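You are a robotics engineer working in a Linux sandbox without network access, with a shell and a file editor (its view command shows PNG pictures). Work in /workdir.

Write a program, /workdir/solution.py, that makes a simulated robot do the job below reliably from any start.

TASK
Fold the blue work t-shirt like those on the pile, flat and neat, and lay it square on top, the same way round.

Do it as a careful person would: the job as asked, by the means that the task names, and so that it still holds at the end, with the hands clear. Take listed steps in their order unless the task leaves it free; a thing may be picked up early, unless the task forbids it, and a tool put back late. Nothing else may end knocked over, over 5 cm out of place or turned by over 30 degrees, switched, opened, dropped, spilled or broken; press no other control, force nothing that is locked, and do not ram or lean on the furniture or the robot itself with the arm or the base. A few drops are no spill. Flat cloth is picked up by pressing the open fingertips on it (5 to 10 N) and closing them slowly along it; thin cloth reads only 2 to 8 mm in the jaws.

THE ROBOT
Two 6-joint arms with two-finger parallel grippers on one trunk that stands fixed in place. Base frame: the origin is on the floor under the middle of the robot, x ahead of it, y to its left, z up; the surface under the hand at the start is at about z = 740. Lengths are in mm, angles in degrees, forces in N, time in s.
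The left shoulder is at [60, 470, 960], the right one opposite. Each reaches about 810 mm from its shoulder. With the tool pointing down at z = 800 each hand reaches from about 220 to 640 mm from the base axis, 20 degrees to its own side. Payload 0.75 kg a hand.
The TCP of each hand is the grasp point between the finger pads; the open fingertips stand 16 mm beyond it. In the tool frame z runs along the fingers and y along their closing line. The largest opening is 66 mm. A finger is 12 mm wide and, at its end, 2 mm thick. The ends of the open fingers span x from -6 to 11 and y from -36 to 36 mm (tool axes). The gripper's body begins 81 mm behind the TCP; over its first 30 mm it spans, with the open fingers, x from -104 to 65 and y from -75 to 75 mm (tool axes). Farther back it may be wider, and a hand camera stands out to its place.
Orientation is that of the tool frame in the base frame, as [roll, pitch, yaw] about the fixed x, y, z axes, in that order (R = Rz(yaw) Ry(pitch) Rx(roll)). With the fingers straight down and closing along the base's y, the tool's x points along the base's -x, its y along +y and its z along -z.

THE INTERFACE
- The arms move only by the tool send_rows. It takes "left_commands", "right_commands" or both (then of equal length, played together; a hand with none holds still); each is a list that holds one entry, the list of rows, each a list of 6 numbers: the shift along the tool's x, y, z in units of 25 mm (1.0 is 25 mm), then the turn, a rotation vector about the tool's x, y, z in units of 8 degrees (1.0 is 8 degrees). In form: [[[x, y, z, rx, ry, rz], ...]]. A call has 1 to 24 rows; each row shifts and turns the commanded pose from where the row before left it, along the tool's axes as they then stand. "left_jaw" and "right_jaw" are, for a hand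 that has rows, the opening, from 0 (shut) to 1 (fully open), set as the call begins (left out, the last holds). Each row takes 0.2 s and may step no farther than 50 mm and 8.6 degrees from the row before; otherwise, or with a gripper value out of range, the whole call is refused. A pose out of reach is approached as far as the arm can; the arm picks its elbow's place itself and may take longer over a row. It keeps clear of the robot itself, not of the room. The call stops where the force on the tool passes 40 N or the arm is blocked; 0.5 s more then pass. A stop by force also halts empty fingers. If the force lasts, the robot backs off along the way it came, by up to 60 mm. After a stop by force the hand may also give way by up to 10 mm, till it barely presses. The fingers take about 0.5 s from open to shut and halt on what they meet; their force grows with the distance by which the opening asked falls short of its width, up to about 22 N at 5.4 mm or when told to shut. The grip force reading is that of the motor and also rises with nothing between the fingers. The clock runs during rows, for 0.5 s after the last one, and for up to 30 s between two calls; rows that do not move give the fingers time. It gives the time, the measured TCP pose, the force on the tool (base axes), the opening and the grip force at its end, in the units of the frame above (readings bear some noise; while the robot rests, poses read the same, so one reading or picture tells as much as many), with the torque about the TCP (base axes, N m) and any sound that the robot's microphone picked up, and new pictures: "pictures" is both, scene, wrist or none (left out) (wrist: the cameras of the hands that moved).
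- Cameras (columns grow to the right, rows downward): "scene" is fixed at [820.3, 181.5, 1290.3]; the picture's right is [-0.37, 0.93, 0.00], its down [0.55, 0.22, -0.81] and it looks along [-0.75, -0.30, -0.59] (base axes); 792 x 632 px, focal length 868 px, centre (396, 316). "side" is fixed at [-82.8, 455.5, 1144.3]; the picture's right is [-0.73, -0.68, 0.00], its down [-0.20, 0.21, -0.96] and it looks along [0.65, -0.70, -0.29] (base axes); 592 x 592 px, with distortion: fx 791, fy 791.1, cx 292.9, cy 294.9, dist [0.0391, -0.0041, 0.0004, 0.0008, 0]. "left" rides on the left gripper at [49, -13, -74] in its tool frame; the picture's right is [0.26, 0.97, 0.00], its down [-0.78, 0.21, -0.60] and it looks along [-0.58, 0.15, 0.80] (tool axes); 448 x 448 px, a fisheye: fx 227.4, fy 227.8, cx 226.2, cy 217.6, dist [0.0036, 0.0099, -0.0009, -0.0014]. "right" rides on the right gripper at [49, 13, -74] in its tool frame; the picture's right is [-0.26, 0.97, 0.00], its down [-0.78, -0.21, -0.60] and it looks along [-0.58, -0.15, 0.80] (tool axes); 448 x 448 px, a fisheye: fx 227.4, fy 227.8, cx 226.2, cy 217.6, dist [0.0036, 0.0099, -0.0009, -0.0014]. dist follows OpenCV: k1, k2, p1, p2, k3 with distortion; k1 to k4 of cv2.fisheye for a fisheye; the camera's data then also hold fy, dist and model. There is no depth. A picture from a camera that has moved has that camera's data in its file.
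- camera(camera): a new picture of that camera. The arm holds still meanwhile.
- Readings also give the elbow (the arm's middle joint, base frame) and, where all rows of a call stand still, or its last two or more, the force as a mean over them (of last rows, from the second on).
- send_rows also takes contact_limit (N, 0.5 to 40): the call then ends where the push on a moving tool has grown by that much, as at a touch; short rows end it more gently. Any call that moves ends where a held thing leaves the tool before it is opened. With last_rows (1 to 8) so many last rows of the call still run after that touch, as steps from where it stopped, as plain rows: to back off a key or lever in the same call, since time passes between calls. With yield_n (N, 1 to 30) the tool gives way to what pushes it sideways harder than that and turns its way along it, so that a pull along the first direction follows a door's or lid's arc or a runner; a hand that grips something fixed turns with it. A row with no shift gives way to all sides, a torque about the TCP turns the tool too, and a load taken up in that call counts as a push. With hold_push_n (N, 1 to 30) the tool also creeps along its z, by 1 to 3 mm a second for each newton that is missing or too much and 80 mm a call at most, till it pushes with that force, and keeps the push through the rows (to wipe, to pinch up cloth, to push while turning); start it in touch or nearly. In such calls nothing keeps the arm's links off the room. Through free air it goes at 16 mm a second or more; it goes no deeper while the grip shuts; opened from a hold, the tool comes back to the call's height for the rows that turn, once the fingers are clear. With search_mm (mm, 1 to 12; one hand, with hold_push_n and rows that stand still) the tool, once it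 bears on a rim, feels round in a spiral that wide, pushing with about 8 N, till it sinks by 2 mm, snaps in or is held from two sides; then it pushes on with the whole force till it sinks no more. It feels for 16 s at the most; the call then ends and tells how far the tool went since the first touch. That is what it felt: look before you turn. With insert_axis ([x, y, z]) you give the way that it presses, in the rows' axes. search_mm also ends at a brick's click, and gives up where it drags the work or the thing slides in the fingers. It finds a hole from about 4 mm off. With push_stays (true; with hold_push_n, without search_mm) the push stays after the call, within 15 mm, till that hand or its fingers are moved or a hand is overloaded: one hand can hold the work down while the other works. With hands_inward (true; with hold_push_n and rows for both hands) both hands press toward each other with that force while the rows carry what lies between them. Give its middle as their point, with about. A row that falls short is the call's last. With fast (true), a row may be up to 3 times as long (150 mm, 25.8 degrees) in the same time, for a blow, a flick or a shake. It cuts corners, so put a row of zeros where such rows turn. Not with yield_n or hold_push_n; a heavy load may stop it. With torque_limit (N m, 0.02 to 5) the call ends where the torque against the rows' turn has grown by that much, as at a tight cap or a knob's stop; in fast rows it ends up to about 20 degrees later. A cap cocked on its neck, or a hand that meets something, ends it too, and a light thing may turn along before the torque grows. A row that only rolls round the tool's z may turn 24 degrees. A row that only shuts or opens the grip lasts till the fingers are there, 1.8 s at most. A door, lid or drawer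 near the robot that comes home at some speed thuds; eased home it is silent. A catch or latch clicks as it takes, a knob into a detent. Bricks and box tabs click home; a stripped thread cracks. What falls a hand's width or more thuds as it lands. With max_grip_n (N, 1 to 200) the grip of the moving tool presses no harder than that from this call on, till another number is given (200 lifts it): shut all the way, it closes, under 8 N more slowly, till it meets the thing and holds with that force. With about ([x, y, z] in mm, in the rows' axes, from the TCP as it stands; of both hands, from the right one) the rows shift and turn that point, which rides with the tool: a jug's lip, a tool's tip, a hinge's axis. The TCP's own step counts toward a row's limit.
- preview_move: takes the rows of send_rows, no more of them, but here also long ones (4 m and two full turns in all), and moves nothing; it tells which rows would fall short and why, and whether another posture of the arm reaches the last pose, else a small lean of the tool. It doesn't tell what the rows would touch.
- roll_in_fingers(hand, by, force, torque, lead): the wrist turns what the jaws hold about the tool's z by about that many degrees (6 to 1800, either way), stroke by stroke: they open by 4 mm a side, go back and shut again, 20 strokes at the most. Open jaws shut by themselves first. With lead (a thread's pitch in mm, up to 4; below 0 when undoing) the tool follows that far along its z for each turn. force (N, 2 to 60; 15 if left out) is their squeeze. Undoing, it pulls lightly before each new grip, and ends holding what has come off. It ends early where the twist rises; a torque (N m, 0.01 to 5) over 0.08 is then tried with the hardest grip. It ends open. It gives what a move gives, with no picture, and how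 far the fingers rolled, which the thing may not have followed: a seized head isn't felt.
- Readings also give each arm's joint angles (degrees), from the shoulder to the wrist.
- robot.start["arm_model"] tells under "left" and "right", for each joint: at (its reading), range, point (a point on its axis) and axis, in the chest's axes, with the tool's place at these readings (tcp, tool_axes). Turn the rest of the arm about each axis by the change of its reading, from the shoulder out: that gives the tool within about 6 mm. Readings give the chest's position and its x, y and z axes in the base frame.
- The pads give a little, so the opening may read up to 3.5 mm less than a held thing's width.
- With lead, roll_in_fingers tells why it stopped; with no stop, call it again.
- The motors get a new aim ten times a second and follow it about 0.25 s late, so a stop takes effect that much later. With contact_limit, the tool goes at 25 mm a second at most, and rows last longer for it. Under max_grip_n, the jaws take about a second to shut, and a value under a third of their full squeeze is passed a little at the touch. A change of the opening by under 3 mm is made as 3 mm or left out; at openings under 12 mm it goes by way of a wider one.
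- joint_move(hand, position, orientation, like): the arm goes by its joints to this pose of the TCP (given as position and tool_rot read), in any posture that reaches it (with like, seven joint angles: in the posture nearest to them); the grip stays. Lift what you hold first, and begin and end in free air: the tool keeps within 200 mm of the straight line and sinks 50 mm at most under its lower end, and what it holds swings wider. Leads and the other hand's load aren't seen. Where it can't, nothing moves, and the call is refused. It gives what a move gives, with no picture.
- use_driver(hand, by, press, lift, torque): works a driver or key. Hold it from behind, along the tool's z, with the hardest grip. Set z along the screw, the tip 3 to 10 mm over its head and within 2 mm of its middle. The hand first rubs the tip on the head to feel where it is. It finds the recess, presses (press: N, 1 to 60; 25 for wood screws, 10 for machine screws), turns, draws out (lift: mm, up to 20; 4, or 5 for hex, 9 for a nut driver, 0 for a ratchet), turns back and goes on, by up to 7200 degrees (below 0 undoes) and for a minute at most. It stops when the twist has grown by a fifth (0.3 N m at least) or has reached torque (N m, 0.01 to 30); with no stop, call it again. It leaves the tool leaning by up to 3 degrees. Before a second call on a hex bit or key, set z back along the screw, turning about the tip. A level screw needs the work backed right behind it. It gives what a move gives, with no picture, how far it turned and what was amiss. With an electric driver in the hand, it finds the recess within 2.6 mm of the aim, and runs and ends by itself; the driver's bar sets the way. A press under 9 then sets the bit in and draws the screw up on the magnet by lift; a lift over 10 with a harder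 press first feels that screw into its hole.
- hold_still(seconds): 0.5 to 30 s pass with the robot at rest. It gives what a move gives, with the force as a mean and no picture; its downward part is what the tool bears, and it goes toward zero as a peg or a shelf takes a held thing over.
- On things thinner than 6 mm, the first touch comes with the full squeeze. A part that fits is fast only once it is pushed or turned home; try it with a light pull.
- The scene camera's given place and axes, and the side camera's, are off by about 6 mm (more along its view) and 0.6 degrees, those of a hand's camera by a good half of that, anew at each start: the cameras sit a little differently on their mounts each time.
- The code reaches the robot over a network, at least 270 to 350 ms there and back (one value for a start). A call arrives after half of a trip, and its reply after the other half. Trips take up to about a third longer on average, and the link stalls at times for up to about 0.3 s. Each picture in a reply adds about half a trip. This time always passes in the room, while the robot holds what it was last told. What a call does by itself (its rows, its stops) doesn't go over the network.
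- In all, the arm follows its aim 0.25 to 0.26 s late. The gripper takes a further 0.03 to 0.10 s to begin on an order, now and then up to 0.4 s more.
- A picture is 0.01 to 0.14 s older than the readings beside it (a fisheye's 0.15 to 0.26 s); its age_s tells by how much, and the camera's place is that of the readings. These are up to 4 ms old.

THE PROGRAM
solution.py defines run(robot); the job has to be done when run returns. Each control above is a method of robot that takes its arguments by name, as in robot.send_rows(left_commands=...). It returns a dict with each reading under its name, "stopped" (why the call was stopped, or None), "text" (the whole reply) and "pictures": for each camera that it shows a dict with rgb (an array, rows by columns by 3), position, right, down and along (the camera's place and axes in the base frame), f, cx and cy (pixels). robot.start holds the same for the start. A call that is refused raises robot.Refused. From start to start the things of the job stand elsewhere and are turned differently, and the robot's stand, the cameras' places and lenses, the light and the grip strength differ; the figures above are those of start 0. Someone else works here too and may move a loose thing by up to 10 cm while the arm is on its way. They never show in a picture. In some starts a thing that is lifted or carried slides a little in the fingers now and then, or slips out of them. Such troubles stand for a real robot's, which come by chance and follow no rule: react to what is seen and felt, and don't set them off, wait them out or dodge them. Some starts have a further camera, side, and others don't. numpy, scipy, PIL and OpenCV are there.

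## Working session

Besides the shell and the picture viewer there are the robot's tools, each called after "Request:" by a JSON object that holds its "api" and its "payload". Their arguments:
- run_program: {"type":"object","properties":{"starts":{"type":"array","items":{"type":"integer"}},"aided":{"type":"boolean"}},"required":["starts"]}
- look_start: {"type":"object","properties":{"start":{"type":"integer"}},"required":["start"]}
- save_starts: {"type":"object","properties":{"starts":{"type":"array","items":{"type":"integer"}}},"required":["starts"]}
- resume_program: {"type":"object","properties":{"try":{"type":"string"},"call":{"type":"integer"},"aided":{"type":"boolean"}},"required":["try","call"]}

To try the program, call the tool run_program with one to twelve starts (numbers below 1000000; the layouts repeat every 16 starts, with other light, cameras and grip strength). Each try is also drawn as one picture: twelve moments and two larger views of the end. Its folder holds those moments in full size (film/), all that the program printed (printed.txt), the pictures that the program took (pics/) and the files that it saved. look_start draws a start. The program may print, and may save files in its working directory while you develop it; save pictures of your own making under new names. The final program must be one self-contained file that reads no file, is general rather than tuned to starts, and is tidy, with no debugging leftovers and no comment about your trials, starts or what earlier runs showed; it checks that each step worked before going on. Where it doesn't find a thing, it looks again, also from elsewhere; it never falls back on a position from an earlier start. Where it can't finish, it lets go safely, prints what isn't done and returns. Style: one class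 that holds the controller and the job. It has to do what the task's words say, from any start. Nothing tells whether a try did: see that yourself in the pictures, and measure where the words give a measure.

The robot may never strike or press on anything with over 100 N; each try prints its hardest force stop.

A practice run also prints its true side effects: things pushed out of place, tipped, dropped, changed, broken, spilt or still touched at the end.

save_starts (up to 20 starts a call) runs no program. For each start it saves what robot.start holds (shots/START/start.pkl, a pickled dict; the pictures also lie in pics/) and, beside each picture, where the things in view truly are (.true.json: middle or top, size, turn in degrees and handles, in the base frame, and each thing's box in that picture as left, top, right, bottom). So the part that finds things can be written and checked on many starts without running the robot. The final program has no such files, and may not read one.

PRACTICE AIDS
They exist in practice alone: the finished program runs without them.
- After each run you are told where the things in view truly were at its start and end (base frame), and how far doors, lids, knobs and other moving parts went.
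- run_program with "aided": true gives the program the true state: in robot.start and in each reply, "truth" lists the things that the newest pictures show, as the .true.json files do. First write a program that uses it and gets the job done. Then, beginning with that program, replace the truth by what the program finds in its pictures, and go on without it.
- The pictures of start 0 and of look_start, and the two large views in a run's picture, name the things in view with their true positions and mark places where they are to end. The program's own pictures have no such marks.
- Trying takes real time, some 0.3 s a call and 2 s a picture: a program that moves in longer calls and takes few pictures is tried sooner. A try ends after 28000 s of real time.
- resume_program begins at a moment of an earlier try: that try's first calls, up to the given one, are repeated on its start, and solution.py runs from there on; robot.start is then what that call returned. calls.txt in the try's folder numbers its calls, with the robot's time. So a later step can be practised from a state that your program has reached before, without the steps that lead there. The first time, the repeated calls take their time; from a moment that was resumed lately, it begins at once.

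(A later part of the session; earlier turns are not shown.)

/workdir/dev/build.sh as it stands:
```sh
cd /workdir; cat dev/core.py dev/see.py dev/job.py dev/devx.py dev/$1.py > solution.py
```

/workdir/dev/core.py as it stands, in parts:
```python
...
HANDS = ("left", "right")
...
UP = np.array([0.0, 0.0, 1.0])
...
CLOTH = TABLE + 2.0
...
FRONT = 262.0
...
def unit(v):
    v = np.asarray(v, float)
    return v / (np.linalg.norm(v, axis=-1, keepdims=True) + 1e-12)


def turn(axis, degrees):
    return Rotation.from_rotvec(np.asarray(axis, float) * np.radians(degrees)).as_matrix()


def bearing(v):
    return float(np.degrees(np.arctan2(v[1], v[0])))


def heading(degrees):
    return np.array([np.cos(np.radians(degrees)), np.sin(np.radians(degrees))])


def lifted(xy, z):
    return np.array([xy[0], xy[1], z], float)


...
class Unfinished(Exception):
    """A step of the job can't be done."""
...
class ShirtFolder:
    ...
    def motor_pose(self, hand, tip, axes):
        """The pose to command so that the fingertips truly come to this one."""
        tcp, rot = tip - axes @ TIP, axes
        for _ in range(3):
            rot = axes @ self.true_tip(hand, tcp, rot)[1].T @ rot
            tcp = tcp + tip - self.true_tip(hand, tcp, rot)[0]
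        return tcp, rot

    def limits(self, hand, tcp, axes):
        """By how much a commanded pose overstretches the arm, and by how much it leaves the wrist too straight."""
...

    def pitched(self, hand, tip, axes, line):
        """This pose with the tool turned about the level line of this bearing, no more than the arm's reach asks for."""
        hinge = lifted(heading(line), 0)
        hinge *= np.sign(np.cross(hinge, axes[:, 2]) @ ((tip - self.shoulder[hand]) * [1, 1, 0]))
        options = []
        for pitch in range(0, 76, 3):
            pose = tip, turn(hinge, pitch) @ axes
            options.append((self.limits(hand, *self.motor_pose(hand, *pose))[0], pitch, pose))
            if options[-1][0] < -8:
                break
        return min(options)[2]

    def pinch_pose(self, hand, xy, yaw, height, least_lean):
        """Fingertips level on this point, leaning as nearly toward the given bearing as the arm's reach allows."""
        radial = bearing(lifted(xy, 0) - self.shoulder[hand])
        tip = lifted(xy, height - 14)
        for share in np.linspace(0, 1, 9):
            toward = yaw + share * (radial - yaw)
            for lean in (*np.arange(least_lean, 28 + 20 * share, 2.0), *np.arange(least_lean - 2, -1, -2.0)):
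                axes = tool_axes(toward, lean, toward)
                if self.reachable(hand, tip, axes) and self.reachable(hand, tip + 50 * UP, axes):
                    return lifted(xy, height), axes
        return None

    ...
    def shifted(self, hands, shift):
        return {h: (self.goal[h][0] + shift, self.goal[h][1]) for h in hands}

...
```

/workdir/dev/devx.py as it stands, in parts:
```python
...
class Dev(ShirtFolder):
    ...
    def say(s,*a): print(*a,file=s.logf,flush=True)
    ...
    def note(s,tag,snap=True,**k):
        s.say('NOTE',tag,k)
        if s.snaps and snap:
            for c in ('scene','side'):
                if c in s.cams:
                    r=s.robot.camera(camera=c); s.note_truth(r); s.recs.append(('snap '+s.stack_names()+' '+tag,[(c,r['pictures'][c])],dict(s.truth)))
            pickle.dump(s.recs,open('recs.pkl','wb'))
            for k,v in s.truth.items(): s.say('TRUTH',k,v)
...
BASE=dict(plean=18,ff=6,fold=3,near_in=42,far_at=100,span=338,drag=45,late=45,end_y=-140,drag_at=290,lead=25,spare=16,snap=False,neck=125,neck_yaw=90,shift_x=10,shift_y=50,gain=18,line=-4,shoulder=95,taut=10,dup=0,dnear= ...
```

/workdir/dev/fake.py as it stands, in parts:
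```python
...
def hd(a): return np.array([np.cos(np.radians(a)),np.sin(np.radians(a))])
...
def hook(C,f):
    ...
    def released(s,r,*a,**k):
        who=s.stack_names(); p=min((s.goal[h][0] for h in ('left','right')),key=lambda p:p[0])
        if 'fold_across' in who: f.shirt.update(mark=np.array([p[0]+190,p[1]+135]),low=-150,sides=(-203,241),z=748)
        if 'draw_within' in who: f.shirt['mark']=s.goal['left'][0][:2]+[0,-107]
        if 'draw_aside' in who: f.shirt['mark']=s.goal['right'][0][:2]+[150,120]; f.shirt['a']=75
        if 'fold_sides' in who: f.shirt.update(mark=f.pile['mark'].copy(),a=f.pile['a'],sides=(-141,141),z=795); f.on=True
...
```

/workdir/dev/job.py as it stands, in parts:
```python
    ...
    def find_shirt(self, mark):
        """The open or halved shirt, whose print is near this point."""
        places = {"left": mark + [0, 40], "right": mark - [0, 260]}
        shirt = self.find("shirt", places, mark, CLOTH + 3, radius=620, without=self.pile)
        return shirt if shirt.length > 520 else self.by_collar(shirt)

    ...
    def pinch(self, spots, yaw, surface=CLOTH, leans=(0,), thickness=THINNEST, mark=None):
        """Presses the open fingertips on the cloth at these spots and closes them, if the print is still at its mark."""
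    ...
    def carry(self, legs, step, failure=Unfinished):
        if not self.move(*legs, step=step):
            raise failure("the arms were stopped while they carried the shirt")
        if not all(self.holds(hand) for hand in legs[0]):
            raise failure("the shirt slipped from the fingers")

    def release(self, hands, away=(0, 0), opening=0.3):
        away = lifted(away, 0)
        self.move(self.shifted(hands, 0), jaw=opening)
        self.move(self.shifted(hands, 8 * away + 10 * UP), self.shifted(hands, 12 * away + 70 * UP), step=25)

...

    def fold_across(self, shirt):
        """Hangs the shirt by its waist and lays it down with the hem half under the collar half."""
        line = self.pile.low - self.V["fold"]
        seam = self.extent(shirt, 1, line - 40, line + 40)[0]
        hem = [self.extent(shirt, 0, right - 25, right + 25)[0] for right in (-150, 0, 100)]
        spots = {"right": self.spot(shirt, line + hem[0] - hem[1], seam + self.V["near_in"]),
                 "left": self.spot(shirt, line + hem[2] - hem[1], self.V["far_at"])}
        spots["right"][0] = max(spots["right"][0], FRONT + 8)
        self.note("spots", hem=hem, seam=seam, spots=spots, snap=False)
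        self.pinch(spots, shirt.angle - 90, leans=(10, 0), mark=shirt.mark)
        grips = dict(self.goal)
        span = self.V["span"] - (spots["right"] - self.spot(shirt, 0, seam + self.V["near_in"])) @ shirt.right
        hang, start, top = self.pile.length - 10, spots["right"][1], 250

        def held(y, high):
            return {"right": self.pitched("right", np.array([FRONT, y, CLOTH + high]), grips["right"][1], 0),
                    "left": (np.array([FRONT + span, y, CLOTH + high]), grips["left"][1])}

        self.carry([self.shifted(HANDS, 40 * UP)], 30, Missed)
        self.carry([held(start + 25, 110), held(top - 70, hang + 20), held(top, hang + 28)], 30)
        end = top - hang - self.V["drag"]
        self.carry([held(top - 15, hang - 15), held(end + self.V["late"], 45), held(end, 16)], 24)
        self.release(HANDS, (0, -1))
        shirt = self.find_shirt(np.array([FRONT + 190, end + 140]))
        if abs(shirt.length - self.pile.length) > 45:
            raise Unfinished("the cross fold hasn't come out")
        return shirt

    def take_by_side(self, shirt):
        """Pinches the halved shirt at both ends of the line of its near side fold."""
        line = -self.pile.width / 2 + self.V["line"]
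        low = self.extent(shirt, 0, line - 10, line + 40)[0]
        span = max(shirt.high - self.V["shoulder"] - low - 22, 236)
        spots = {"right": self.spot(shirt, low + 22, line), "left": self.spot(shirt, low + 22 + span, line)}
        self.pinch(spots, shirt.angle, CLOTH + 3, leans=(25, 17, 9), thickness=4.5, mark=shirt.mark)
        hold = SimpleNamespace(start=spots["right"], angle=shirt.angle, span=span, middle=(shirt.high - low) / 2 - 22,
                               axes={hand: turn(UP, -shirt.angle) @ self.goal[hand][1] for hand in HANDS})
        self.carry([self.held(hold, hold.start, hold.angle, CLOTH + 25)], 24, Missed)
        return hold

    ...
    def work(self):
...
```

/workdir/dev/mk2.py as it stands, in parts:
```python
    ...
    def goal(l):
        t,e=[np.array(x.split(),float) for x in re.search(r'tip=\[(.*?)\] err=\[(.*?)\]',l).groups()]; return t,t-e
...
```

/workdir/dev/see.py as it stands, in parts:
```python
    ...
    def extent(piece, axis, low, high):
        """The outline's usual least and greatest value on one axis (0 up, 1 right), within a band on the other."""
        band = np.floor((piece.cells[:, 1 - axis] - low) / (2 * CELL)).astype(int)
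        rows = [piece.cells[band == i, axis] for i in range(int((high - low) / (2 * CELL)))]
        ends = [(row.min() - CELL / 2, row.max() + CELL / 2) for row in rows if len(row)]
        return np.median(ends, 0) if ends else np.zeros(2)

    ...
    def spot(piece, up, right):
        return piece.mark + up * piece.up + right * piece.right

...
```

View /workdir/tmp/o.jpg

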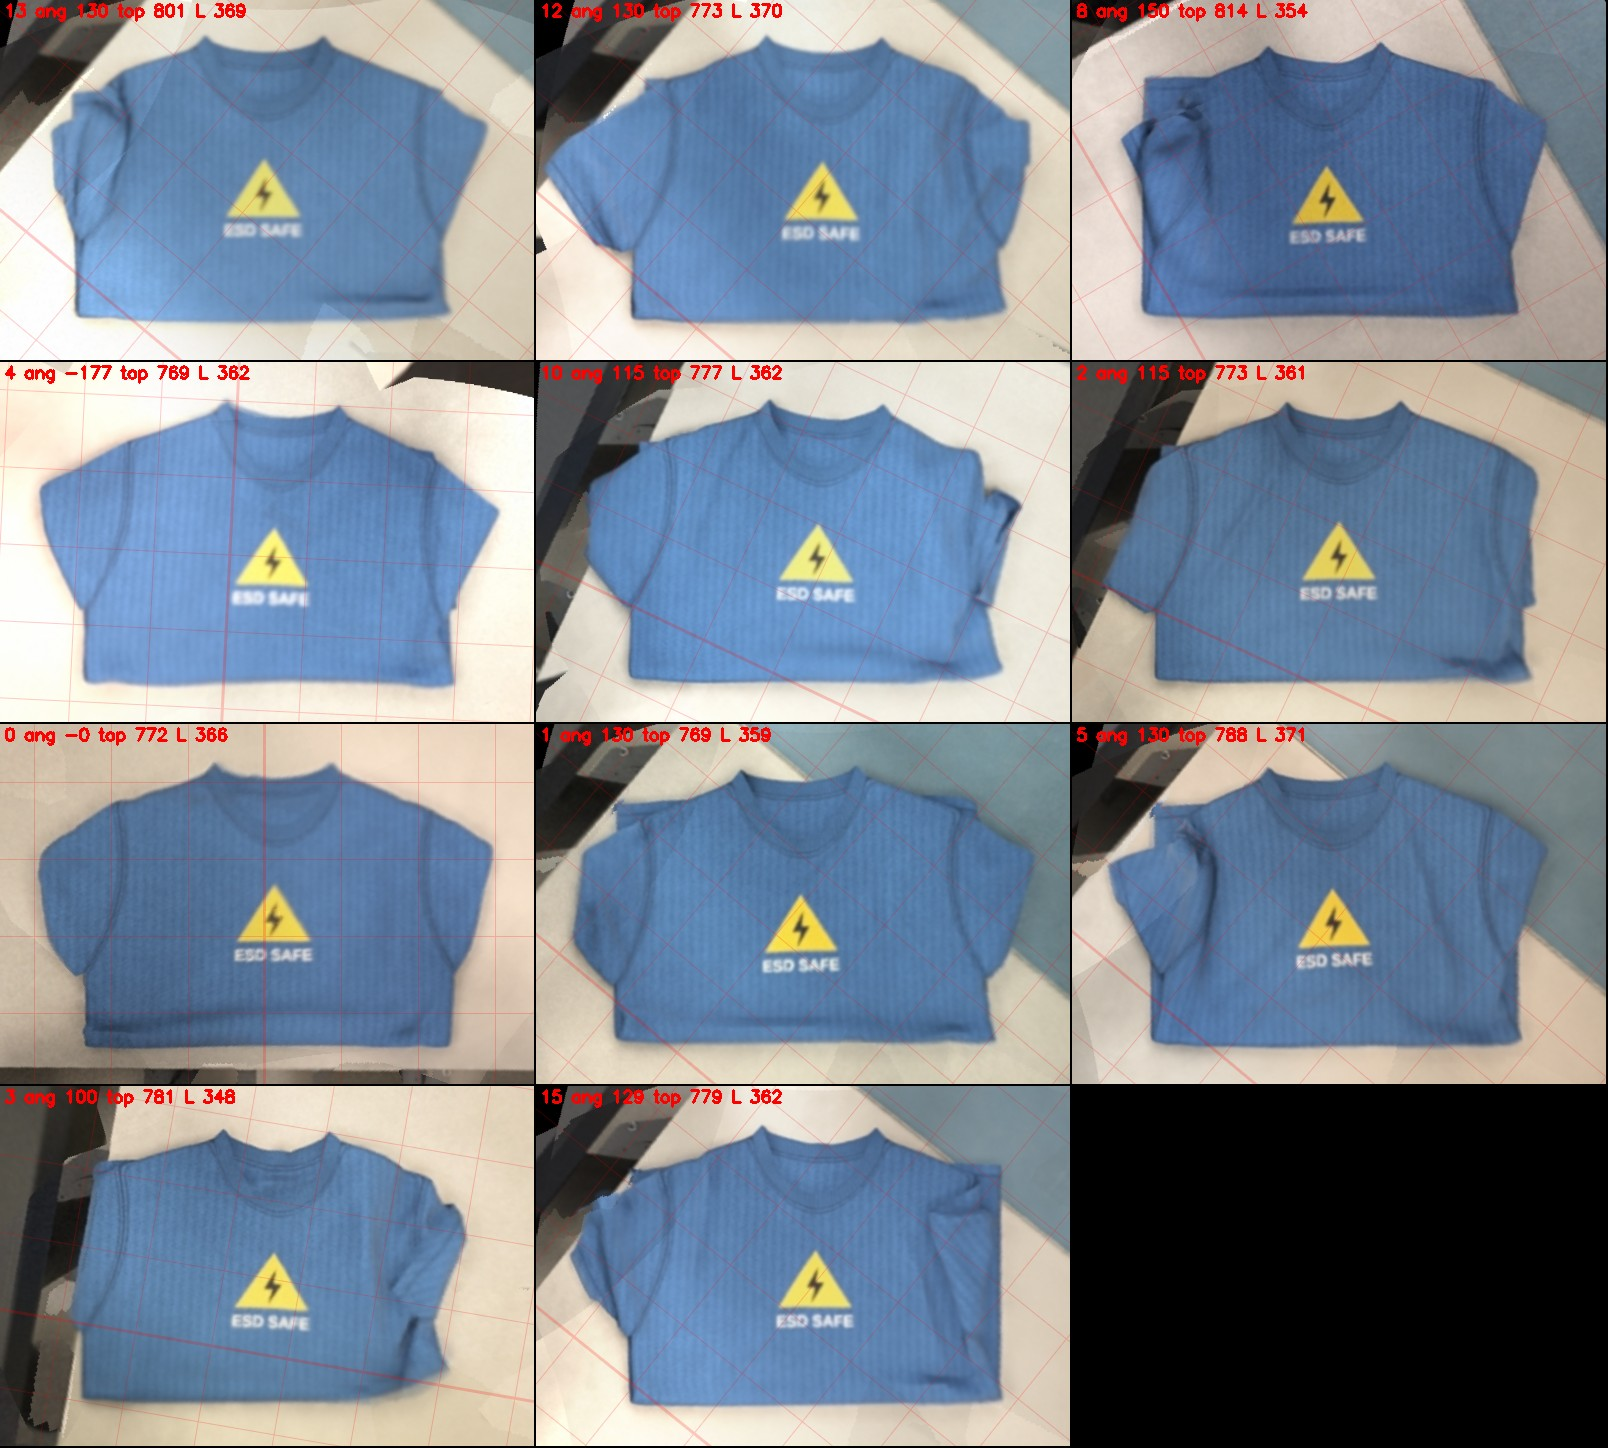

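```bash
cd /workdir; cp dev/core.py dev/core_x6.py; python3 - <<'E'
s=open('dev/core.py').read()
a=s.index('    def pitched('); b=s.index('    def pinch_pose')
s=s[:a]+'''    def pitched(self, hand, tip, axes, line, steepest=75):
        """This pose with the tool tilted no more than the arm's reach asks for, if it can about the level line of this bearing."""
        out = unit((tip - self.shoulder[hand])[:2])
        square = heading(line + 90) * np.sign(heading(line + 90) @ out)
        options = []
        for share in np.linspace(0, 1, 5):
            hinge = lifted(heading(bearing(square + share * (out - square)) - 90), 0)
            for pitch in np.arange(0, steepest + share * (84 - steepest) + 1, 3):
                pose = tip, turn(hinge, pitch) @ axes
                stretch, straight = self.limits(hand, *self.motor_pose(hand, *pose))
                options.append((max(stretch + 8, straight), len(options), pose))
                if options[-1][0] < 0:
                    return pose
        return min(options)[2]

'''+s[b:]
open('dev/core.py','w').write(s)
s=open('dev/job.py').read()
a=s.index('    def fold_across'); b=s.index('    def take_by_side')
s=s[:a]+'''    def fold_across(self, shirt):
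        """Hangs the shirt by its waist and lays it down aslant, where both arms reach, with the hem half underneath."""
        V = self.V
        line = self.pile.low - V["fold"]
        seams = self.extent(shirt, 1, line - 40, line + 40) + (V["near_in"], -V["far_in"])
        hem = [self.extent(shirt, 0, right - 25, right + 25)[0] for right in (-150, 0, 110)]
        spots = {"right": self.spot(shirt, line + hem[0] - hem[1], seams[0]),
                 "left": self.spot(shirt, line + hem[2] - hem[1], seams[1])}
        self.note("spots", hem=hem, seam=seams, spots=spots, snap=False)
        self.pinch(spots, shirt.angle - 90, leans=(10, 0), mark=shirt.mark)
        grips = {hand: turn(UP, -shirt.angle) @ self.goal[hand][1] for hand in HANDS}
        span, hang = V["width"] - V["near_in"] - V["far_in"], self.pile.length - 10
        taken, start, slant = np.array([FRONT, spots["right"][1]]), np.array(V["R0"], float), V["theta"]

        def held(near, angle, height, slack=0):
            tips = {"right": near, "left": near + (span - slack) * heading(angle - 90)}
            return {h: self.pitched(h, lifted(tips[h], CLOTH + height + self.level[h]), turn(UP, angle) @ grips[h], angle - 90, 45)
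                    for h in HANDS}

        def laying(way, height):
            return held(start - way * heading(slant), slant, height)

        self.carry([self.shifted(HANDS, 40 * UP)], 30, Missed)
        self.carry([held(taken + [0, 20], 90, 110, 50), held(taken + [0, 40], 90, hang - 40, 20),
                    held((taken + start) / 2 + 20, (90 + slant) / 2, hang + 30), laying(0, hang + 28)], 30)
        way = hang + V["drag"]
        self.carry([laying(8, hang - 15), laying(way - V["late"], 45), laying(way, 16)], 24)
        self.release(HANDS, -heading(slant))
        shirt = self.find_shirt(start - (way - 140) * heading(slant) + span / 2 * heading(slant - 90))
        if abs(shirt.length - self.pile.length) > 45:
            raise Unfinished("the cross fold hasn't come out")
        return shirt

'''+s[b:]
open('dev/job.py','w').write(s)
s=open('dev/devx.py').read()
a=s.index('BASE=')
s=s[:a]+'BASE=dict(plean=18,ff=6,fold=3,near_in=42,far_in=55,width=494,theta=118,R0=(205,278),drag=17,late=35,neck=125,neck_yaw=90,shift_x=10,shift_y=50,gain=18,line=-4,shoulder=95,taut=10,dup=0,dnear=17,dx=17,dz=3,twist=42,twist2=14,dip=30,pile_x=409,gap=186,end=(300,143),via=(20,-10),end_angle=96,peek=False)\n'
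open('dev/devx.py','w').write(s)
s=open('dev/fake.py').read()
s=s.replace("f.shirt.update(mark=np.array([p[0]+190,p[1]+135]),low=-150,sides=(-203,241),z=748)","f.shirt.update(mark=p[:2]+200*hd(28)+135*hd(118),a=118,low=-155,sides=(-243,243),z=748)")
open('dev/fake.py','w').write(s)
E
cat > dev/e17.py <<'E'
def run(robot):
    d=Dev(robot); d.V=dict(BASE)
    d.V.update({13:{},12:dict(dip=0),8:dict(twist=25),4:dict(dip=0,twist=25),10:dict(end=(283,145),end_angle=84,via=(20,0)),2:dict(dip=0,twist2=0),
      0:dict(dnear=25,twist2=5),7:dict(dip=15,dnear=25,twist=30,twist2=5,theta=115),1:dict(dip=15,theta=122),5:dict(dip=15,dnear=25,dz=-10),3:dict(dip=0,dz=-15,twist=30,twist2=5),15:dict(dip=15,end=(315,140),end_angle=104)}.get(d.lay,{})); d.say('V',d.V)
    d.work()
E
sh dev/build.sh e17; for n in 13 15; do python3 dev/fake.py $n 2>&1 | tail -3; grep -E "tip=|SPAN" tmp/f/log.txt | grep -E "fold_across|take_by|draw_aside|fold_sides" | grep -v -E "look" | cut -c1-105; done
```

```text
The shirt lies folded on the pile.
calls 71 clock 198
fold_across/pinch        #9 t=22.4 r tip=[283.2  61.7 823.5] err=[-0. -0.  0.] lean=10 F=[0 0 8] w=66.0 g
fold_across/pinch        #9 t=22.4 l tip=[576.3  61.9 826. ] err=[-0. -0.  0.] lean=28 F=[0 0 8] w=66.0 g
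fold_across/pinch        #10 t=23.7 r tip=[283.2  61.7 769.5] err=[-0. -0.  0.] lean=10 F=[0 0 8] w=66.0 
fold_across/pinch        #10 t=23.7 l tip=[576.3  61.9 772. ] err=[-0. -0.  0.] lean=28 F=[0 0 8] w=66.0 
fold_across/pinch        #11 t=25.1 r tip=[283.2  61.7 739.5] err=[-0. -0.  0.] lean=10 F=[0 0 8] w=66.0 
fold_across/pinch        #11 t=25.1 l tip=[576.3  61.9 742. ] err=[-0. -0.  0.] lean=28 F=[0 0 8] w=66.0 
fold_across/pinch        #12 t=26.4 r tip=[283.2  61.7 739.5] err=[-0. -0.  0.] lean=10 F=[0 0 8] w=6 g=0
fold_across/pinch        #12 t=26.4 l tip=[576.3  61.9 742. ] err=[-0. -0.  0.] lean=28 F=[0 0 8] w=6 g=0
fold_across              #13 t=27.6 l tip=[576.3  61.9 782. ] err=[-0. -0.  0.] lean=28 F=[0 0 8] w=6 g=0
fold_across              #13 t=27.6 r tip=[283.2  61.7 782. ] err=[-0. -0.  0.] lean=10 F=[0 0 8] w=6 g=0
fold_across              #15 t=34.3 l tip=[ 555.5  464.4 1123.4] err=[ 0. -0. -0.] lean=28 F=[0 0 8] w=6 
fold_across              #15 t=34.3 r tip=[ 205.   278.  1123.4] err=[-0. -0.  0.] lean=82 F=[0 0 8] w=6 
fold_across              #16 t=39.9 l tip=[719.2 139.9 757.7] err=[-12.1   6.    3.7] lean=52 F=[0 0 8] w
fold_across              #16 t=39.9 r tip=[380.8 -52.6 754. ] err=[-0. -0.  0.] lean=10 F=[0 0 8] w=6 g=0
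fold_across/release      #17 t=41.0 l tip=[719.2 139.9 757.7] err=[-12.1   6.    3.7] lean=52 F=[0 0 8] w
fold_across/release      #17 t=41.0 r tip=[380.8 -52.6 754. ] err=[-0. -0.  0.] lean=10 F=[0 0 8] w=19.8 
fold_across/release      #18 t=42.6 l tip=[736.9 123.2 824. ] err=[-0. -0. -0.] lean=58 F=[0 0 8] w=19.8 
fold_across/release      #18 t=42.6 r tip=[386.4 -63.2 824. ] err=[-0. -0.  0.] lean=10 F=[0 0 8] w=19.8 
take_by_side/pinch       #22 t=54.0 r tip=[431.  -37.1 824.6] err=[-0.  0.  0.] lean=25 F=[0 0 8] w=66.0 
take_by_side/pinch       #22 t=54.0 l tip=[316.6 180.6 824.6] err=[-0. -0.  0.] lean=25 F=[0 0 8] w=66.0 
take_by_side/pinch       #23 t=55.2 r tip=[431.  -37.1 770.6] err=[-0.  0.  0.] lean=25 F=[0 0 8] w=66.0 
take_by_side/pinch       #23 t=55.2 l tip=[316.6 180.6 770.6] err=[-0. -0.  0.] lean=25 F=[0 0 8] w=66.0 
take_by_side/pinch       #24 t=56.7 r tip=[431.  -37.1 740.6] err=[-0.  0.  0.] lean=25 F=[0 0 8] w=66.0 
take_by_side/pinch       #24 t=56.7 l tip=[316.6 180.6 740.6] err=[-0. -0.  0.] lean=25 F=[0 0 8] w=66.0 
take_by_side/pinch       #25 t=57.9 r tip=[431.  -37.1 740.6] err=[-0.  0.  0.] lean=25 F=[0 0 8] w=6 g=0
take_by_side/pinch       #25 t=57.9 l tip=[316.6 180.6 740.6] err=[-0. -0.  0.] lean=25 F=[0 0 8] w=6 g=0
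take_by_side             #26 t=59.0 l tip=[316.6 180.6 763. ] err=[-0. -0.  0.] lean=25 F=[0 0 8] w=6 g=0
take_by_side             #26 t=59.0 r tip=[431.  -37.1 763. ] err=[-0.  0.  0.] lean=25 F=[0 0 8] w=6 g=0
draw_aside               #27 t=62.0 l tip=[274.3 387.6 752. ] err=[-0. -0.  0.] lean=25 F=[0 0 8] w=6 g=0
draw_aside               #27 t=62.0 r tip=[300. 143. 752.] err=[-0. -0.  0.] lean=25 F=[0 0 8] w=6 g=0.0 
draw_aside               #28 t=63.3 r tip=[300. 143. 738.] err=[-0. -0.  0.] lean=25 F=[0 0 8] w=6 g=0.0 
draw_aside/release       #29 t=64.3 r tip=[300. 143. 738.] err=[-0. -0.  0.] lean=25 F=[0 0 8] w=66.0 g=0
draw_aside/release       #30 t=66.0 r tip=[300. 143. 808.] err=[-0. -0.  0.] lean=25 F=[0 0 8] w=66.0 g=0
fold_sides/pinch         #46 t=111.5 r tip=[300.  143.  824.6] err=[-0. -0.  0.] lean=25 F=[0 0 8] w=66.0
fold_sides/pinch         #47 t=112.8 r tip=[300.  143.  770.6] err=[-0. -0.  0.] lean=25 F=[0 0 8] w=66.0
fold_sides/pinch         #48 t=114.2 r tip=[300.  143.  740.6] err=[-0. -0.  0.] lean=25 F=[0 0 8] w=66.0
fold_sides/pinch         #49 t=115.5 r tip=[300.  143.  740.6] err=[-0. -0.  0.] lean=25 F=[0 0 8] w=6 g=
fold_sides               #51 t=124.2 l tip=[ 508.2   18.4 1273.6] err=[0. 0. 0.] lean=76 F=[0 0 8] w=6 g=
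fold_sides               #51 t=124.2 r tip=[ 252.5    7.3 1273.6] err=[-0. -0.  0.] lean=50 F=[0 0 8] w=6
fold_sides               #52 t=128.2 l tip=[ 503.2 -164.1 1038.6] err=[-0. -0.  0.] lean=75 F=[0 0 8] w=6
fold_sides               #52 t=128.2 r tip=[ 250.1 -202.7 1038.6] err=[-0. -0.  0.] lean=25 F=[0 0 8] w=6
fold_sides               #53 t=132.7 l tip=[509.1  95.9 796. ] err=[-0. -0.  0.] lean=25 F=[0 0 8] w=6 g=
fold_sides               #53 t=132.7 r tip=[253.4  84.8 796. ] err=[-0. -0.  0.] lean=25 F=[0 0 8] w=6 g=
fold_sides/release       #54 t=133.8 l tip=[509.1  95.9 796. ] err=[-0. -0.  0.] lean=25 F=[0 0 8] w=19.8
fold_sides/release       #54 t=133.8 r tip=[253.4  84.8 796. ] err=[-0. -0.  0.] lean=25 F=[0 0 8] w=19.8
fold_sides/release       #55 t=135.4 l tip=[509.2 107.9 866. ] err=[-0. -0. -0.] lean=25 F=[0 0 8] w=19.8
fold_sides/release       #55 t=135.4 r tip=[253.5  96.8 866. ] err=[-0. -0.  0.] lean=25 F=[0 0 8] w=19.8
fold_sides               #56 t=138.2 l tip=[ 380.  380. 1080.] err=[ 0.  0. -0.] lean=0 F=[0 0 8] w=19.8 
The shirt lies folded on the pile.
calls 88 clock 239
fold_across/pinch        #20 t=43.7 r tip=[293.2  44.3 823.5] err=[-0.  0.  0.] lean=10 F=[0 0 8] w=66.0 
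fold_across/pinch        #20 t=43.7 l tip=[586.1  46.9 822.3] err=[-0. -0.  0.] lean=30 F=[0 0 8] w=66.0 
fold_across/pinch        #21 t=45.0 r tip=[293.2  44.3 769.5] err=[-0.  0.  0.] lean=10 F=[0 0 8] w=66.0 
fold_across/pinch        #21 t=45.0 l tip=[586.1  46.9 768.3] err=[-0. -0.  0.] lean=30 F=[0 0 8] w=66.0 
fold_across/pinch        #22 t=46.4 r tip=[293.3  44.3 739.5] err=[-0.  0.  0.] lean=10 F=[0 0 8] w=66.0 
fold_across/pinch        #22 t=46.4 l tip=[586.1  46.9 738.3] err=[-0. -0.  0.] lean=30 F=[0 0 8] w=66.0 
fold_across/pinch        #23 t=47.7 r tip=[293.3  44.3 739.5] err=[-0.  0.  0.] lean=10 F=[0 0 8] w=6 g=0
fold_across/pinch        #23 t=47.7 l tip=[586.1  46.9 738.3] err=[-0. -0.  0.] lean=30 F=[0 0 8] w=6 g=0
fold_across              #24 t=48.9 l tip=[586.1  46.9 782. ] err=[-0. -0.  0.] lean=30 F=[0 0 8] w=6 g=0
fold_across              #24 t=48.9 r tip=[293.2  44.3 782. ] err=[-0.  0.  0.] lean=10 F=[0 0 8] w=6 g=0
fold_across              #26 t=55.6 l tip=[ 555.5  464.4 1120.4] err=[ 0.  0. -0.] lean=30 F=[0 0 8] w=6 
fold_across              #26 t=55.6 r tip=[ 205.   278.  1124.4] err=[-0. -0.  0.] lean=82 F=[0 0 8] w=6 
fold_across              #27 t=61.2 l tip=[718.  139.9 754.3] err=[-13.8   6.9   4.3] lean=51 F=[0 0 8] w
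fold_across              #27 t=61.2 r tip=[381.2 -53.4 754. ] err=[-0.  0.  0.] lean=10 F=[0 0 8] w=6 g=0
fold_across/release      #28 t=62.3 l tip=[718.  139.9 754.3] err=[-13.8   6.9   4.3] lean=51 F=[0 0 8] w
fold_across/release      #28 t=62.3 r tip=[381.2 -53.4 754. ] err=[-0.  0.  0.] lean=10 F=[0 0 8] w=19.8 
fold_across/release      #29 t=63.9 l tip=[737.4 122.3 820. ] err=[ 0. -0.  0.] lean=58 F=[0 0 8] w=19.8 
fold_across/release      #29 t=63.9 r tip=[386.9 -64.  824. ] err=[-0.  0.  0.] lean=10 F=[0 0 8] w=19.8 
take_by_side/pinch       #33 t=74.9 r tip=[431.  -38.2 824.6] err=[-0.  0.  0.] lean=25 F=[0 0 8] w=66.0 
take_by_side/pinch       #33 t=74.9 l tip=[316.6 179.4 820.6] err=[ 0. -0.  0.] lean=25 F=[0 0 8] w=66.0 
take_by_side/pinch       #34 t=76.1 r tip=[431.  -38.2 770.6] err=[-0.  0.  0.] lean=25 F=[0 0 8] w=66.0 
take_by_side/pinch       #34 t=76.1 l tip=[316.6 179.4 766.6] err=[ 0. -0.  0.] lean=25 F=[0 0 8] w=66.0 
take_by_side/pinch       #35 t=77.6 r tip=[431.  -38.2 740.6] err=[-0.  0.  0.] lean=25 F=[0 0 8] w=66.0 
take_by_side/pinch       #35 t=77.6 l tip=[316.6 179.4 736.6] err=[ 0. -0.  0.] lean=25 F=[0 0 8] w=66.0 
take_by_side/pinch       #36 t=78.8 r tip=[431.  -38.2 740.6] err=[-0.  0.  0.] lean=25 F=[0 0 8] w=6 g=0
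take_by_side/pinch       #36 t=78.8 l tip=[316.6 179.4 736.6] err=[ 0. -0.  0.] lean=25 F=[0 0 8] w=6 g=0
take_by_side             #37 t=79.9 l tip=[316.6 179.4 759. ] err=[ 0. -0.  0.] lean=25 F=[0 0 8] w=6 g=0
take_by_side             #37 t=79.9 r tip=[431.  -38.2 763. ] err=[-0.  0.  0.] lean=25 F=[0 0 8] w=6 g=0
draw_aside               #38 t=82.9 l tip=[255.5 378.6 748. ] err=[-0. -0. -0.] lean=25 F=[0 0 8] w=6 g=0
draw_aside               #38 t=82.9 r tip=[315. 140. 752.] err=[-0.  0.  0.] lean=27 F=[0 0 8] w=6 g=0.1 
draw_aside               #39 t=84.2 r tip=[315. 140. 738.] err=[-0.  0.  0.] lean=27 F=[0 0 8] w=6 g=0.1 
draw_aside/release       #40 t=85.2 r tip=[315. 140. 738.] err=[-0.  0.  0.] lean=27 F=[0 0 8] w=66.0 g=0
draw_aside/release       #41 t=86.9 r tip=[315. 140. 808.] err=[-0.  0.  0.] lean=27 F=[0 0 8] w=66.0 g=0
fold_sides/pinch         #58 t=135.1 r tip=[315.  140.  824.9] err=[-0.  0.  0.] lean=27 F=[0 0 8] w=66.0
fold_sides/pinch         #59 t=136.3 r tip=[315.  140.  770.9] err=[-0.  0.  0.] lean=27 F=[0 0 8] w=66.0
fold_sides/pinch         #60 t=137.8 r tip=[315.  140.  740.9] err=[-0.  0.  0.] lean=27 F=[0 0 8] w=66.0
fold_sides/pinch         #61 t=139.0 r tip=[315.  140.  740.9] err=[-0.  0.  0.] lean=27 F=[0 0 8] w=6 g=
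fold_sides               #63 t=147.5 l tip=[ 506.    18.  1270.9] err=[0. 0. 0.] lean=74 F=[0 0 8] w=6 g=
fold_sides               #63 t=147.5 r tip=[ 250.8   -0.3 1274.9] err=[-0. -0.  0.] lean=49 F=[0 0 8] w=6
fold_sides               #64 t=151.4 l tip=[ 506.1 -164.5 1050.9] err=[0. 0. 0.] lean=77 F=[0 0 8] w=6 g=
fold_sides               #64 t=151.4 r tip=[ 254.4 -210.3 1054.9] err=[-0. -0. -0.] lean=27 F=[0 0 8] w=6
fold_sides               #65 t=156.0 l tip=[504.7  97.1 791.8] err=[ 0. -0.  0.] lean=25 F=[0 0 8] w=6 g=
fold_sides               #65 t=156.0 r tip=[249.5  78.7 795.8] err=[-0.  0.  0.] lean=27 F=[0 0 8] w=6 g=
fold_sides/release       #66 t=157.1 l tip=[504.7  97.1 791.8] err=[ 0. -0.  0.] lean=25 F=[0 0 8] w=19.8
fold_sides/release       #66 t=157.1 r tip=[249.5  78.7 795.8] err=[-0.  0.  0.] lean=27 F=[0 0 8] w=19.8
fold_sides/release       #67 t=158.7 l tip=[504.5 109.1 861.8] err=[ 0. -0.  0.] lean=25 F=[0 0 8] w=19.8
fold_sides/release       #67 t=158.7 r tip=[249.3  90.7 865.8] err=[-0.  0.  0.] lean=27 F=[0 0 8] w=19.8
fold_sides               #68 t=161.6 l tip=[ 380.  380. 1080.] err=[ 0.  0. -0.] lean=0 F=[0 0 8] w=19.8 
```

```bash
cd /workdir; sed -i 's/theta=118/theta=120/' dev/devx.py; sed -i 's/theta=122/theta=124/; s/theta=115/theta=116/' dev/e17.py; sh dev/build.sh e17
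```

```text
(no output)
```

Request:
{"api": "run_program", "payload": {"starts": [13,12,8,4,10,2,0,7,1,5,3,15], "aided": true}}

```text
start 13: the program ran to its end; ended at 237 s after 79 calls; force stops 0; side effects: none; picture: runs/025_start13/film.png
truly, at the start (base frame, mm): blue work t-shirt middle [438.0, 106.0, 744.0], its own corners (two of the hem, then the upper outer ends) [[238.0, -264.0, 742.0], [605.0, -251.0, 742.0], [694.0, 300.0, 742.0], [211.0, 278.0, 658.0]], the middle of its top edge [445.0, 416.0, 742.0], 78% lying open
truly, at the end (base frame, mm): blue work t-shirt middle [426.0, -428.0, 791.0], its own corners (two of the hem, then the upper outer ends) [[549.0, -387.0, 784.0], [539.0, -463.0, 781.0], [494.0, -422.0, 780.0], [491.0, -468.0, 799.0]], the middle of its top edge [593.0, -427.0, 781.0], 30% lying open; folded blue t-shirt middle [447.0, -423.0, 769.0], turned -90.0 degrees; folded blue t-shirt middle [441.0, -425.0, 750.0], turned -93.0 degrees
The shirt lies folded on the pile.

start 12: the program ran to its end; ended at 309 s after 106 calls; force stops 0; side effects: none; picture: runs/025_start12/film.png
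truly, at the start (base frame, mm): blue work t-shirt middle [438.0, 56.0, 744.0], its own corners (two of the hem, then the upper outer ends) [[238.0, -314.0, 742.0], [605.0, -302.0, 742.0], [695.0, 250.0, 742.0], [211.0, 228.0, 658.0]], the middle of its top edge [445.0, 366.0, 742.0], 78% lying open; folded blue t-shirt middle [551.0, -494.0, 769.0], turned -88.0 degrees; folded blue t-shirt middle [545.0, -489.0, 750.0], turned -90.0 degrees
truly, at the end (base frame, mm): blue work t-shirt middle [520.0, -500.0, 791.0], its own corners (two of the hem, then the upper outer ends) [[677.0, -453.0, 781.0], [630.0, -524.0, 781.0], [579.0, -477.0, 780.0], [578.0, -548.0, 798.0]], the middle of its top edge [701.0, -514.0, 781.0], 29% lying open; folded blue t-shirt middle [550.0, -490.0, 769.0], turned -89.0 degrees; folded blue t-shirt middle [540.0, -484.0, 750.0], turned -90.0 degrees
The shirt lies folded on the pile.

start 8: the program ran to its end; ended at 303 s after 104 calls; force stops 0; side effects: none; picture: runs/025_start8/film.png
truly, at the start (base frame, mm): blue work t-shirt middle [438.0, 56.0, 744.0], its own corners (two of the hem, then the upper outer ends) [[238.0, -314.0, 742.0], [605.0, -302.0, 742.0], [695.0, 250.0, 742.0], [211.0, 228.0, 658.0]], the middle of its top edge [445.0, 366.0, 742.0], 78% lying open; folded blue t-shirt middle [461.0, -492.0, 769.0], turned -90.0 degrees; folded blue t-shirt middle [455.0, -486.0, 750.0], turned -92.0 degrees
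truly, at the end (base frame, mm): blue work t-shirt middle [430.0, -471.0, 790.0], its own corners (two of the hem, then the upper outer ends) [[602.0, -414.0, 781.0], [541.0, -511.0, 781.0], [468.0, -451.0, 780.0], [500.0, -529.0, 794.0]], the middle of its top edge [613.0, -471.0, 781.0], 30% lying open; folded blue t-shirt middle [460.0, -471.0, 769.0], turned -90.0 degrees; folded blue t-shirt middle [453.0, -470.0, 750.0], turned -91.0 degrees
Not done: the shirt sticks out past the pile; the shirt doesn't lie square on the pile

start 4: the program ran to its end; ended at 324 s after 112 calls; force stops 0; side effects: none; picture: runs/025_start4/film.png
truly, at the start (base frame, mm): blue work t-shirt middle [438.0, 6.0, 744.0], its own corners (two of the hem, then the upper outer ends) [[238.0, -364.0, 742.0], [605.0, -352.0, 742.0], [695.0, 200.0, 742.0], [211.0, 178.0, 658.0]], the middle of its top edge [445.0, 316.0, 742.0], 78% lying open; folded blue t-shirt middle [513.0, -540.0, 769.0], turned -90.0 degrees; folded blue t-shirt middle [507.0, -534.0, 750.0], turned -93.0 degrees
truly, at the end (base frame, mm): blue work t-shirt middle [480.0, -535.0, 790.0], its own corners (two of the hem, then the upper outer ends) [[629.0, -508.0, 781.0], [604.0, -571.0, 781.0], [520.0, -511.0, 780.0], [545.0, -585.0, 789.0]], the middle of its top edge [663.0, -537.0, 781.0], 30% lying open; folded blue t-shirt middle [501.0, -533.0, 769.0], turned -90.0 degrees; folded blue t-shirt middle [494.0, -534.0, 750.0], turned -92.0 degrees
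The shirt lies folded on the pile.

start 10: the program ran to its end; ended at 100 s after 41 calls; force stops 0; side effects: none; picture: runs/025_start10/film.png
truly, at the start (base frame, mm): blue work t-shirt middle [438.0, 56.0, 744.0], its own corners (two of the hem, then the upper outer ends) [[238.0, -314.0, 742.0], [605.0, -302.0, 742.0], [695.0, 250.0, 742.0], [211.0, 228.0, 658.0]], the middle of its top edge [445.0, 366.0, 742.0], 78% lying open; folded blue t-shirt middle [433.0, -478.0, 769.0], turned -89.0 degrees
truly, at the end (base frame, mm): blue work t-shirt middle [497.0, 180.0, 746.0], its own corners (two of the hem, then the upper outer ends) [[218.0, 189.0, 741.0], [646.0, 413.0, 742.0], [659.0, 370.0, 751.0], [196.0, 71.0, 709.0]], the middle of its top edge [411.0, 345.0, 742.0], 52% lying open; folded blue t-shirt middle [433.0, -478.0, 769.0], turned -89.0 degrees; folded blue t-shirt middle [427.0, -472.0, 750.0], turned -92.0 degrees
Not done: the shirt lies out of reach

start 2: the program ran to its end; ended at 107 s after 42 calls; force stops 0; side effects: none; picture: runs/025_start2/film.png
truly, at the start (base frame, mm): blue work t-shirt middle [438.0, 6.0, 744.0], its own corners (two of the hem, then the upper outer ends) [[238.0, -364.0, 742.0], [605.0, -352.0, 742.0], [695.0, 200.0, 742.0], [211.0, 178.0, 658.0]], the middle of its top edge [445.0, 316.0, 742.0], 78% lying open; folded blue t-shirt middle [450.0, -526.0, 769.0], turned -87.0 degrees; folded blue t-shirt middle [444.0, -521.0, 750.0], turned -90.0 degrees
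truly, at the end (base frame, mm): blue work t-shirt middle [492.0, 187.0, 746.0], its own corners (two of the hem, then the upper outer ends) [[212.0, 198.0, 741.0], [635.0, 406.0, 742.0], [663.0, 368.0, 743.0], [201.0, 72.0, 695.0]], the middle of its top edge [409.0, 353.0, 744.0], 52% lying open; folded blue t-shirt middle [450.0, -526.0, 769.0], turned -87.0 degrees; folded blue t-shirt middle [444.0, -521.0, 750.0], turned -90.0 degrees
Not done: the shirt lies out of reach

start 0: the program ran to its end; ended at 321 s after 113 calls; force stops 0; side effects: none; picture: runs/025_start0/film.png
truly, at the start (base frame, mm): blue work t-shirt middle [438.0, 6.0, 744.0], its own corners (two of the hem, then the upper outer ends) [[238.0, -364.0, 742.0], [605.0, -352.0, 742.0], [695.0, 200.0, 742.0], [211.0, 178.0, 658.0]], the middle of its top edge [445.0, 316.0, 742.0], 78% lying open
truly, at the end (base frame, mm): blue work t-shirt middle [418.0, -543.0, 791.0], its own corners (two of the hem, then the upper outer ends) [[572.0, -508.0, 781.0], [540.0, -572.0, 781.0], [450.0, -518.0, 780.0], [486.0, -591.0, 793.0]], the middle of its top edge [602.0, -556.0, 781.0], 29% lying open; folded blue t-shirt middle [444.0, -528.0, 769.0], turned -89.0 degrees; folded blue t-shirt middle [437.0, -526.0, 750.0], turned -90.0 degrees
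The shirt lies folded on the pile.

start 7: the program ran to its end; ended at 306 s after 104 calls; force stops 0; side effects: none; picture: runs/025_start7/film.png
truly, at the start (base frame, mm): blue work t-shirt middle [438.0, -44.0, 744.0], its own corners (two of the hem, then the upper outer ends) [[238.0, -414.0, 742.0], [605.0, -402.0, 742.0], [695.0, 150.0, 742.0], [211.0, 128.0, 658.0]], the middle of its top edge [445.0, 266.0, 742.0], 78% lying open
truly, at the end (base frame, mm): blue work t-shirt middle [436.0, -586.0, 792.0], its own corners (two of the hem, then the upper outer ends) [[610.0, -526.0, 781.0], [542.0, -596.0, 781.0], [472.0, -556.0, 780.0], [519.0, -641.0, 792.0]], the middle of its top edge [617.0, -602.0, 781.0], 28% lying open; folded blue t-shirt middle [472.0, -573.0, 769.0], turned -90.0 degrees; folded blue t-shirt middle [465.0, -570.0, 750.0], turned -91.0 degrees
Not done: the shirt sticks out past the pile

start 1: the program ran to its end; ended at 103 s after 41 calls; force stops 0; side effects: none; picture: runs/025_start1/film.png
truly, at the start (base frame, mm): blue work t-shirt middle [438.0, -94.0, 744.0], its own corners (two of the hem, then the upper outer ends) [[238.0, -464.0, 742.0], [605.0, -451.0, 742.0], [694.0, 100.0, 742.0], [211.0, 78.0, 658.0]], the middle of its top edge [445.0, 216.0, 742.0], 78% lying open
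truly, at the end (base frame, mm): blue work t-shirt middle [501.0, 201.0, 747.0], its own corners (two of the hem, then the upper outer ends) [[217.0, 196.0, 741.0], [607.0, 419.0, 742.0], [648.0, 389.0, 749.0], [215.0, 72.0, 731.0]], the middle of its top edge [405.0, 355.0, 742.0], 51% lying open; folded blue t-shirt middle [466.0, -627.0, 769.0], turned -87.0 degrees; folded blue t-shirt middle [460.0, -621.0, 750.0], turned -90.0 degrees
Not done: the shirt lies out of reach

start 5: the program ran to its end; ended at 306 s after 105 calls; force stops 0; side effects: none; picture: runs/025_start5/film.png
truly, at the start (base frame, mm): blue work t-shirt middle [438.0, -94.0, 744.0], its own corners (two of the hem, then the upper outer ends) [[238.0, -464.0, 742.0], [605.0, -452.0, 742.0], [695.0, 100.0, 742.0], [211.0, 78.0, 658.0]], the middle of its top edge [445.0, 216.0, 742.0], 78% lying open; folded blue t-shirt middle [516.0, -625.0, 769.0], turned -90.0 degrees; folded blue t-shirt middle [510.0, -619.0, 750.0], turned -92.0 degrees
truly, at the end (base frame, mm): blue work t-shirt middle [483.0, -626.0, 791.0], its own corners (two of the hem, then the upper outer ends) [[653.0, -582.0, 781.0], [590.0, -627.0, 784.0], [514.0, -588.0, 786.0], [555.0, -692.0, 788.0]], the middle of its top edge [665.0, -652.0, 781.0], 28% lying open; folded blue t-shirt middle [516.0, -617.0, 769.0], turned -91.0 degrees; folded blue t-shirt middle [509.0, -615.0, 750.0], turned -92.0 degrees
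Not done: the shirt sticks out past the pile

start 3: the program ran to its end; ended at 136 s after 58 calls; force stops 0; side effects: none; picture: runs/025_start3/film.png
truly, at the start (base frame, mm): blue work t-shirt middle [438.0, -44.0, 744.0], its own corners (two of the hem, then the upper outer ends) [[238.0, -414.0, 742.0], [605.0, -402.0, 742.0], [695.0, 150.0, 742.0], [211.0, 128.0, 658.0]], the middle of its top edge [445.0, 266.0, 742.0], 78% lying open; folded blue t-shirt middle [476.0, -575.0, 769.0], turned -88.0 degrees; folded blue t-shirt middle [470.0, -570.0, 750.0], turned -91.0 degrees
truly, at the end (base frame, mm): blue work t-shirt middle [474.0, 196.0, 746.0], its own corners (two of the hem, then the upper outer ends) [[199.0, 210.0, 729.0], [616.0, 436.0, 742.0], [667.0, 367.0, 741.0], [207.0, 78.0, 688.0]], the middle of its top edge [387.0, 359.0, 743.0], 50% lying open
Not done: the arms were stopped while they carried the shirt

start 15: the program ran to its end; ended at 101 s after 41 calls; force stops 0; side effects: none; picture: runs/025_start15/film.png
truly, at the start (base frame, mm): blue work t-shirt middle [438.0, 6.0, 744.0], its own corners (two of the hem, then the upper outer ends) [[238.0, -364.0, 742.0], [605.0, -352.0, 742.0], [695.0, 200.0, 742.0], [211.0, 178.0, 658.0]], the middle of its top edge [445.0, 316.0, 742.0], 78% lying open
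truly, at the end (base frame, mm): blue work t-shirt middle [504.0, 176.0, 748.0], its own corners (two of the hem, then the upper outer ends) [[221.0, 194.0, 742.0], [622.0, 383.0, 742.0], [672.0, 325.0, 741.0], [217.0, 74.0, 739.0]], the middle of its top edge [420.0, 338.0, 742.0], 50% lying open; folded blue t-shirt middle [484.0, -536.0, 769.0], turned -90.0 degrees; folded blue t-shirt middle [478.0, -531.0, 750.0], turned -92.0 degrees
Not done: the shirt lies out of reach
```

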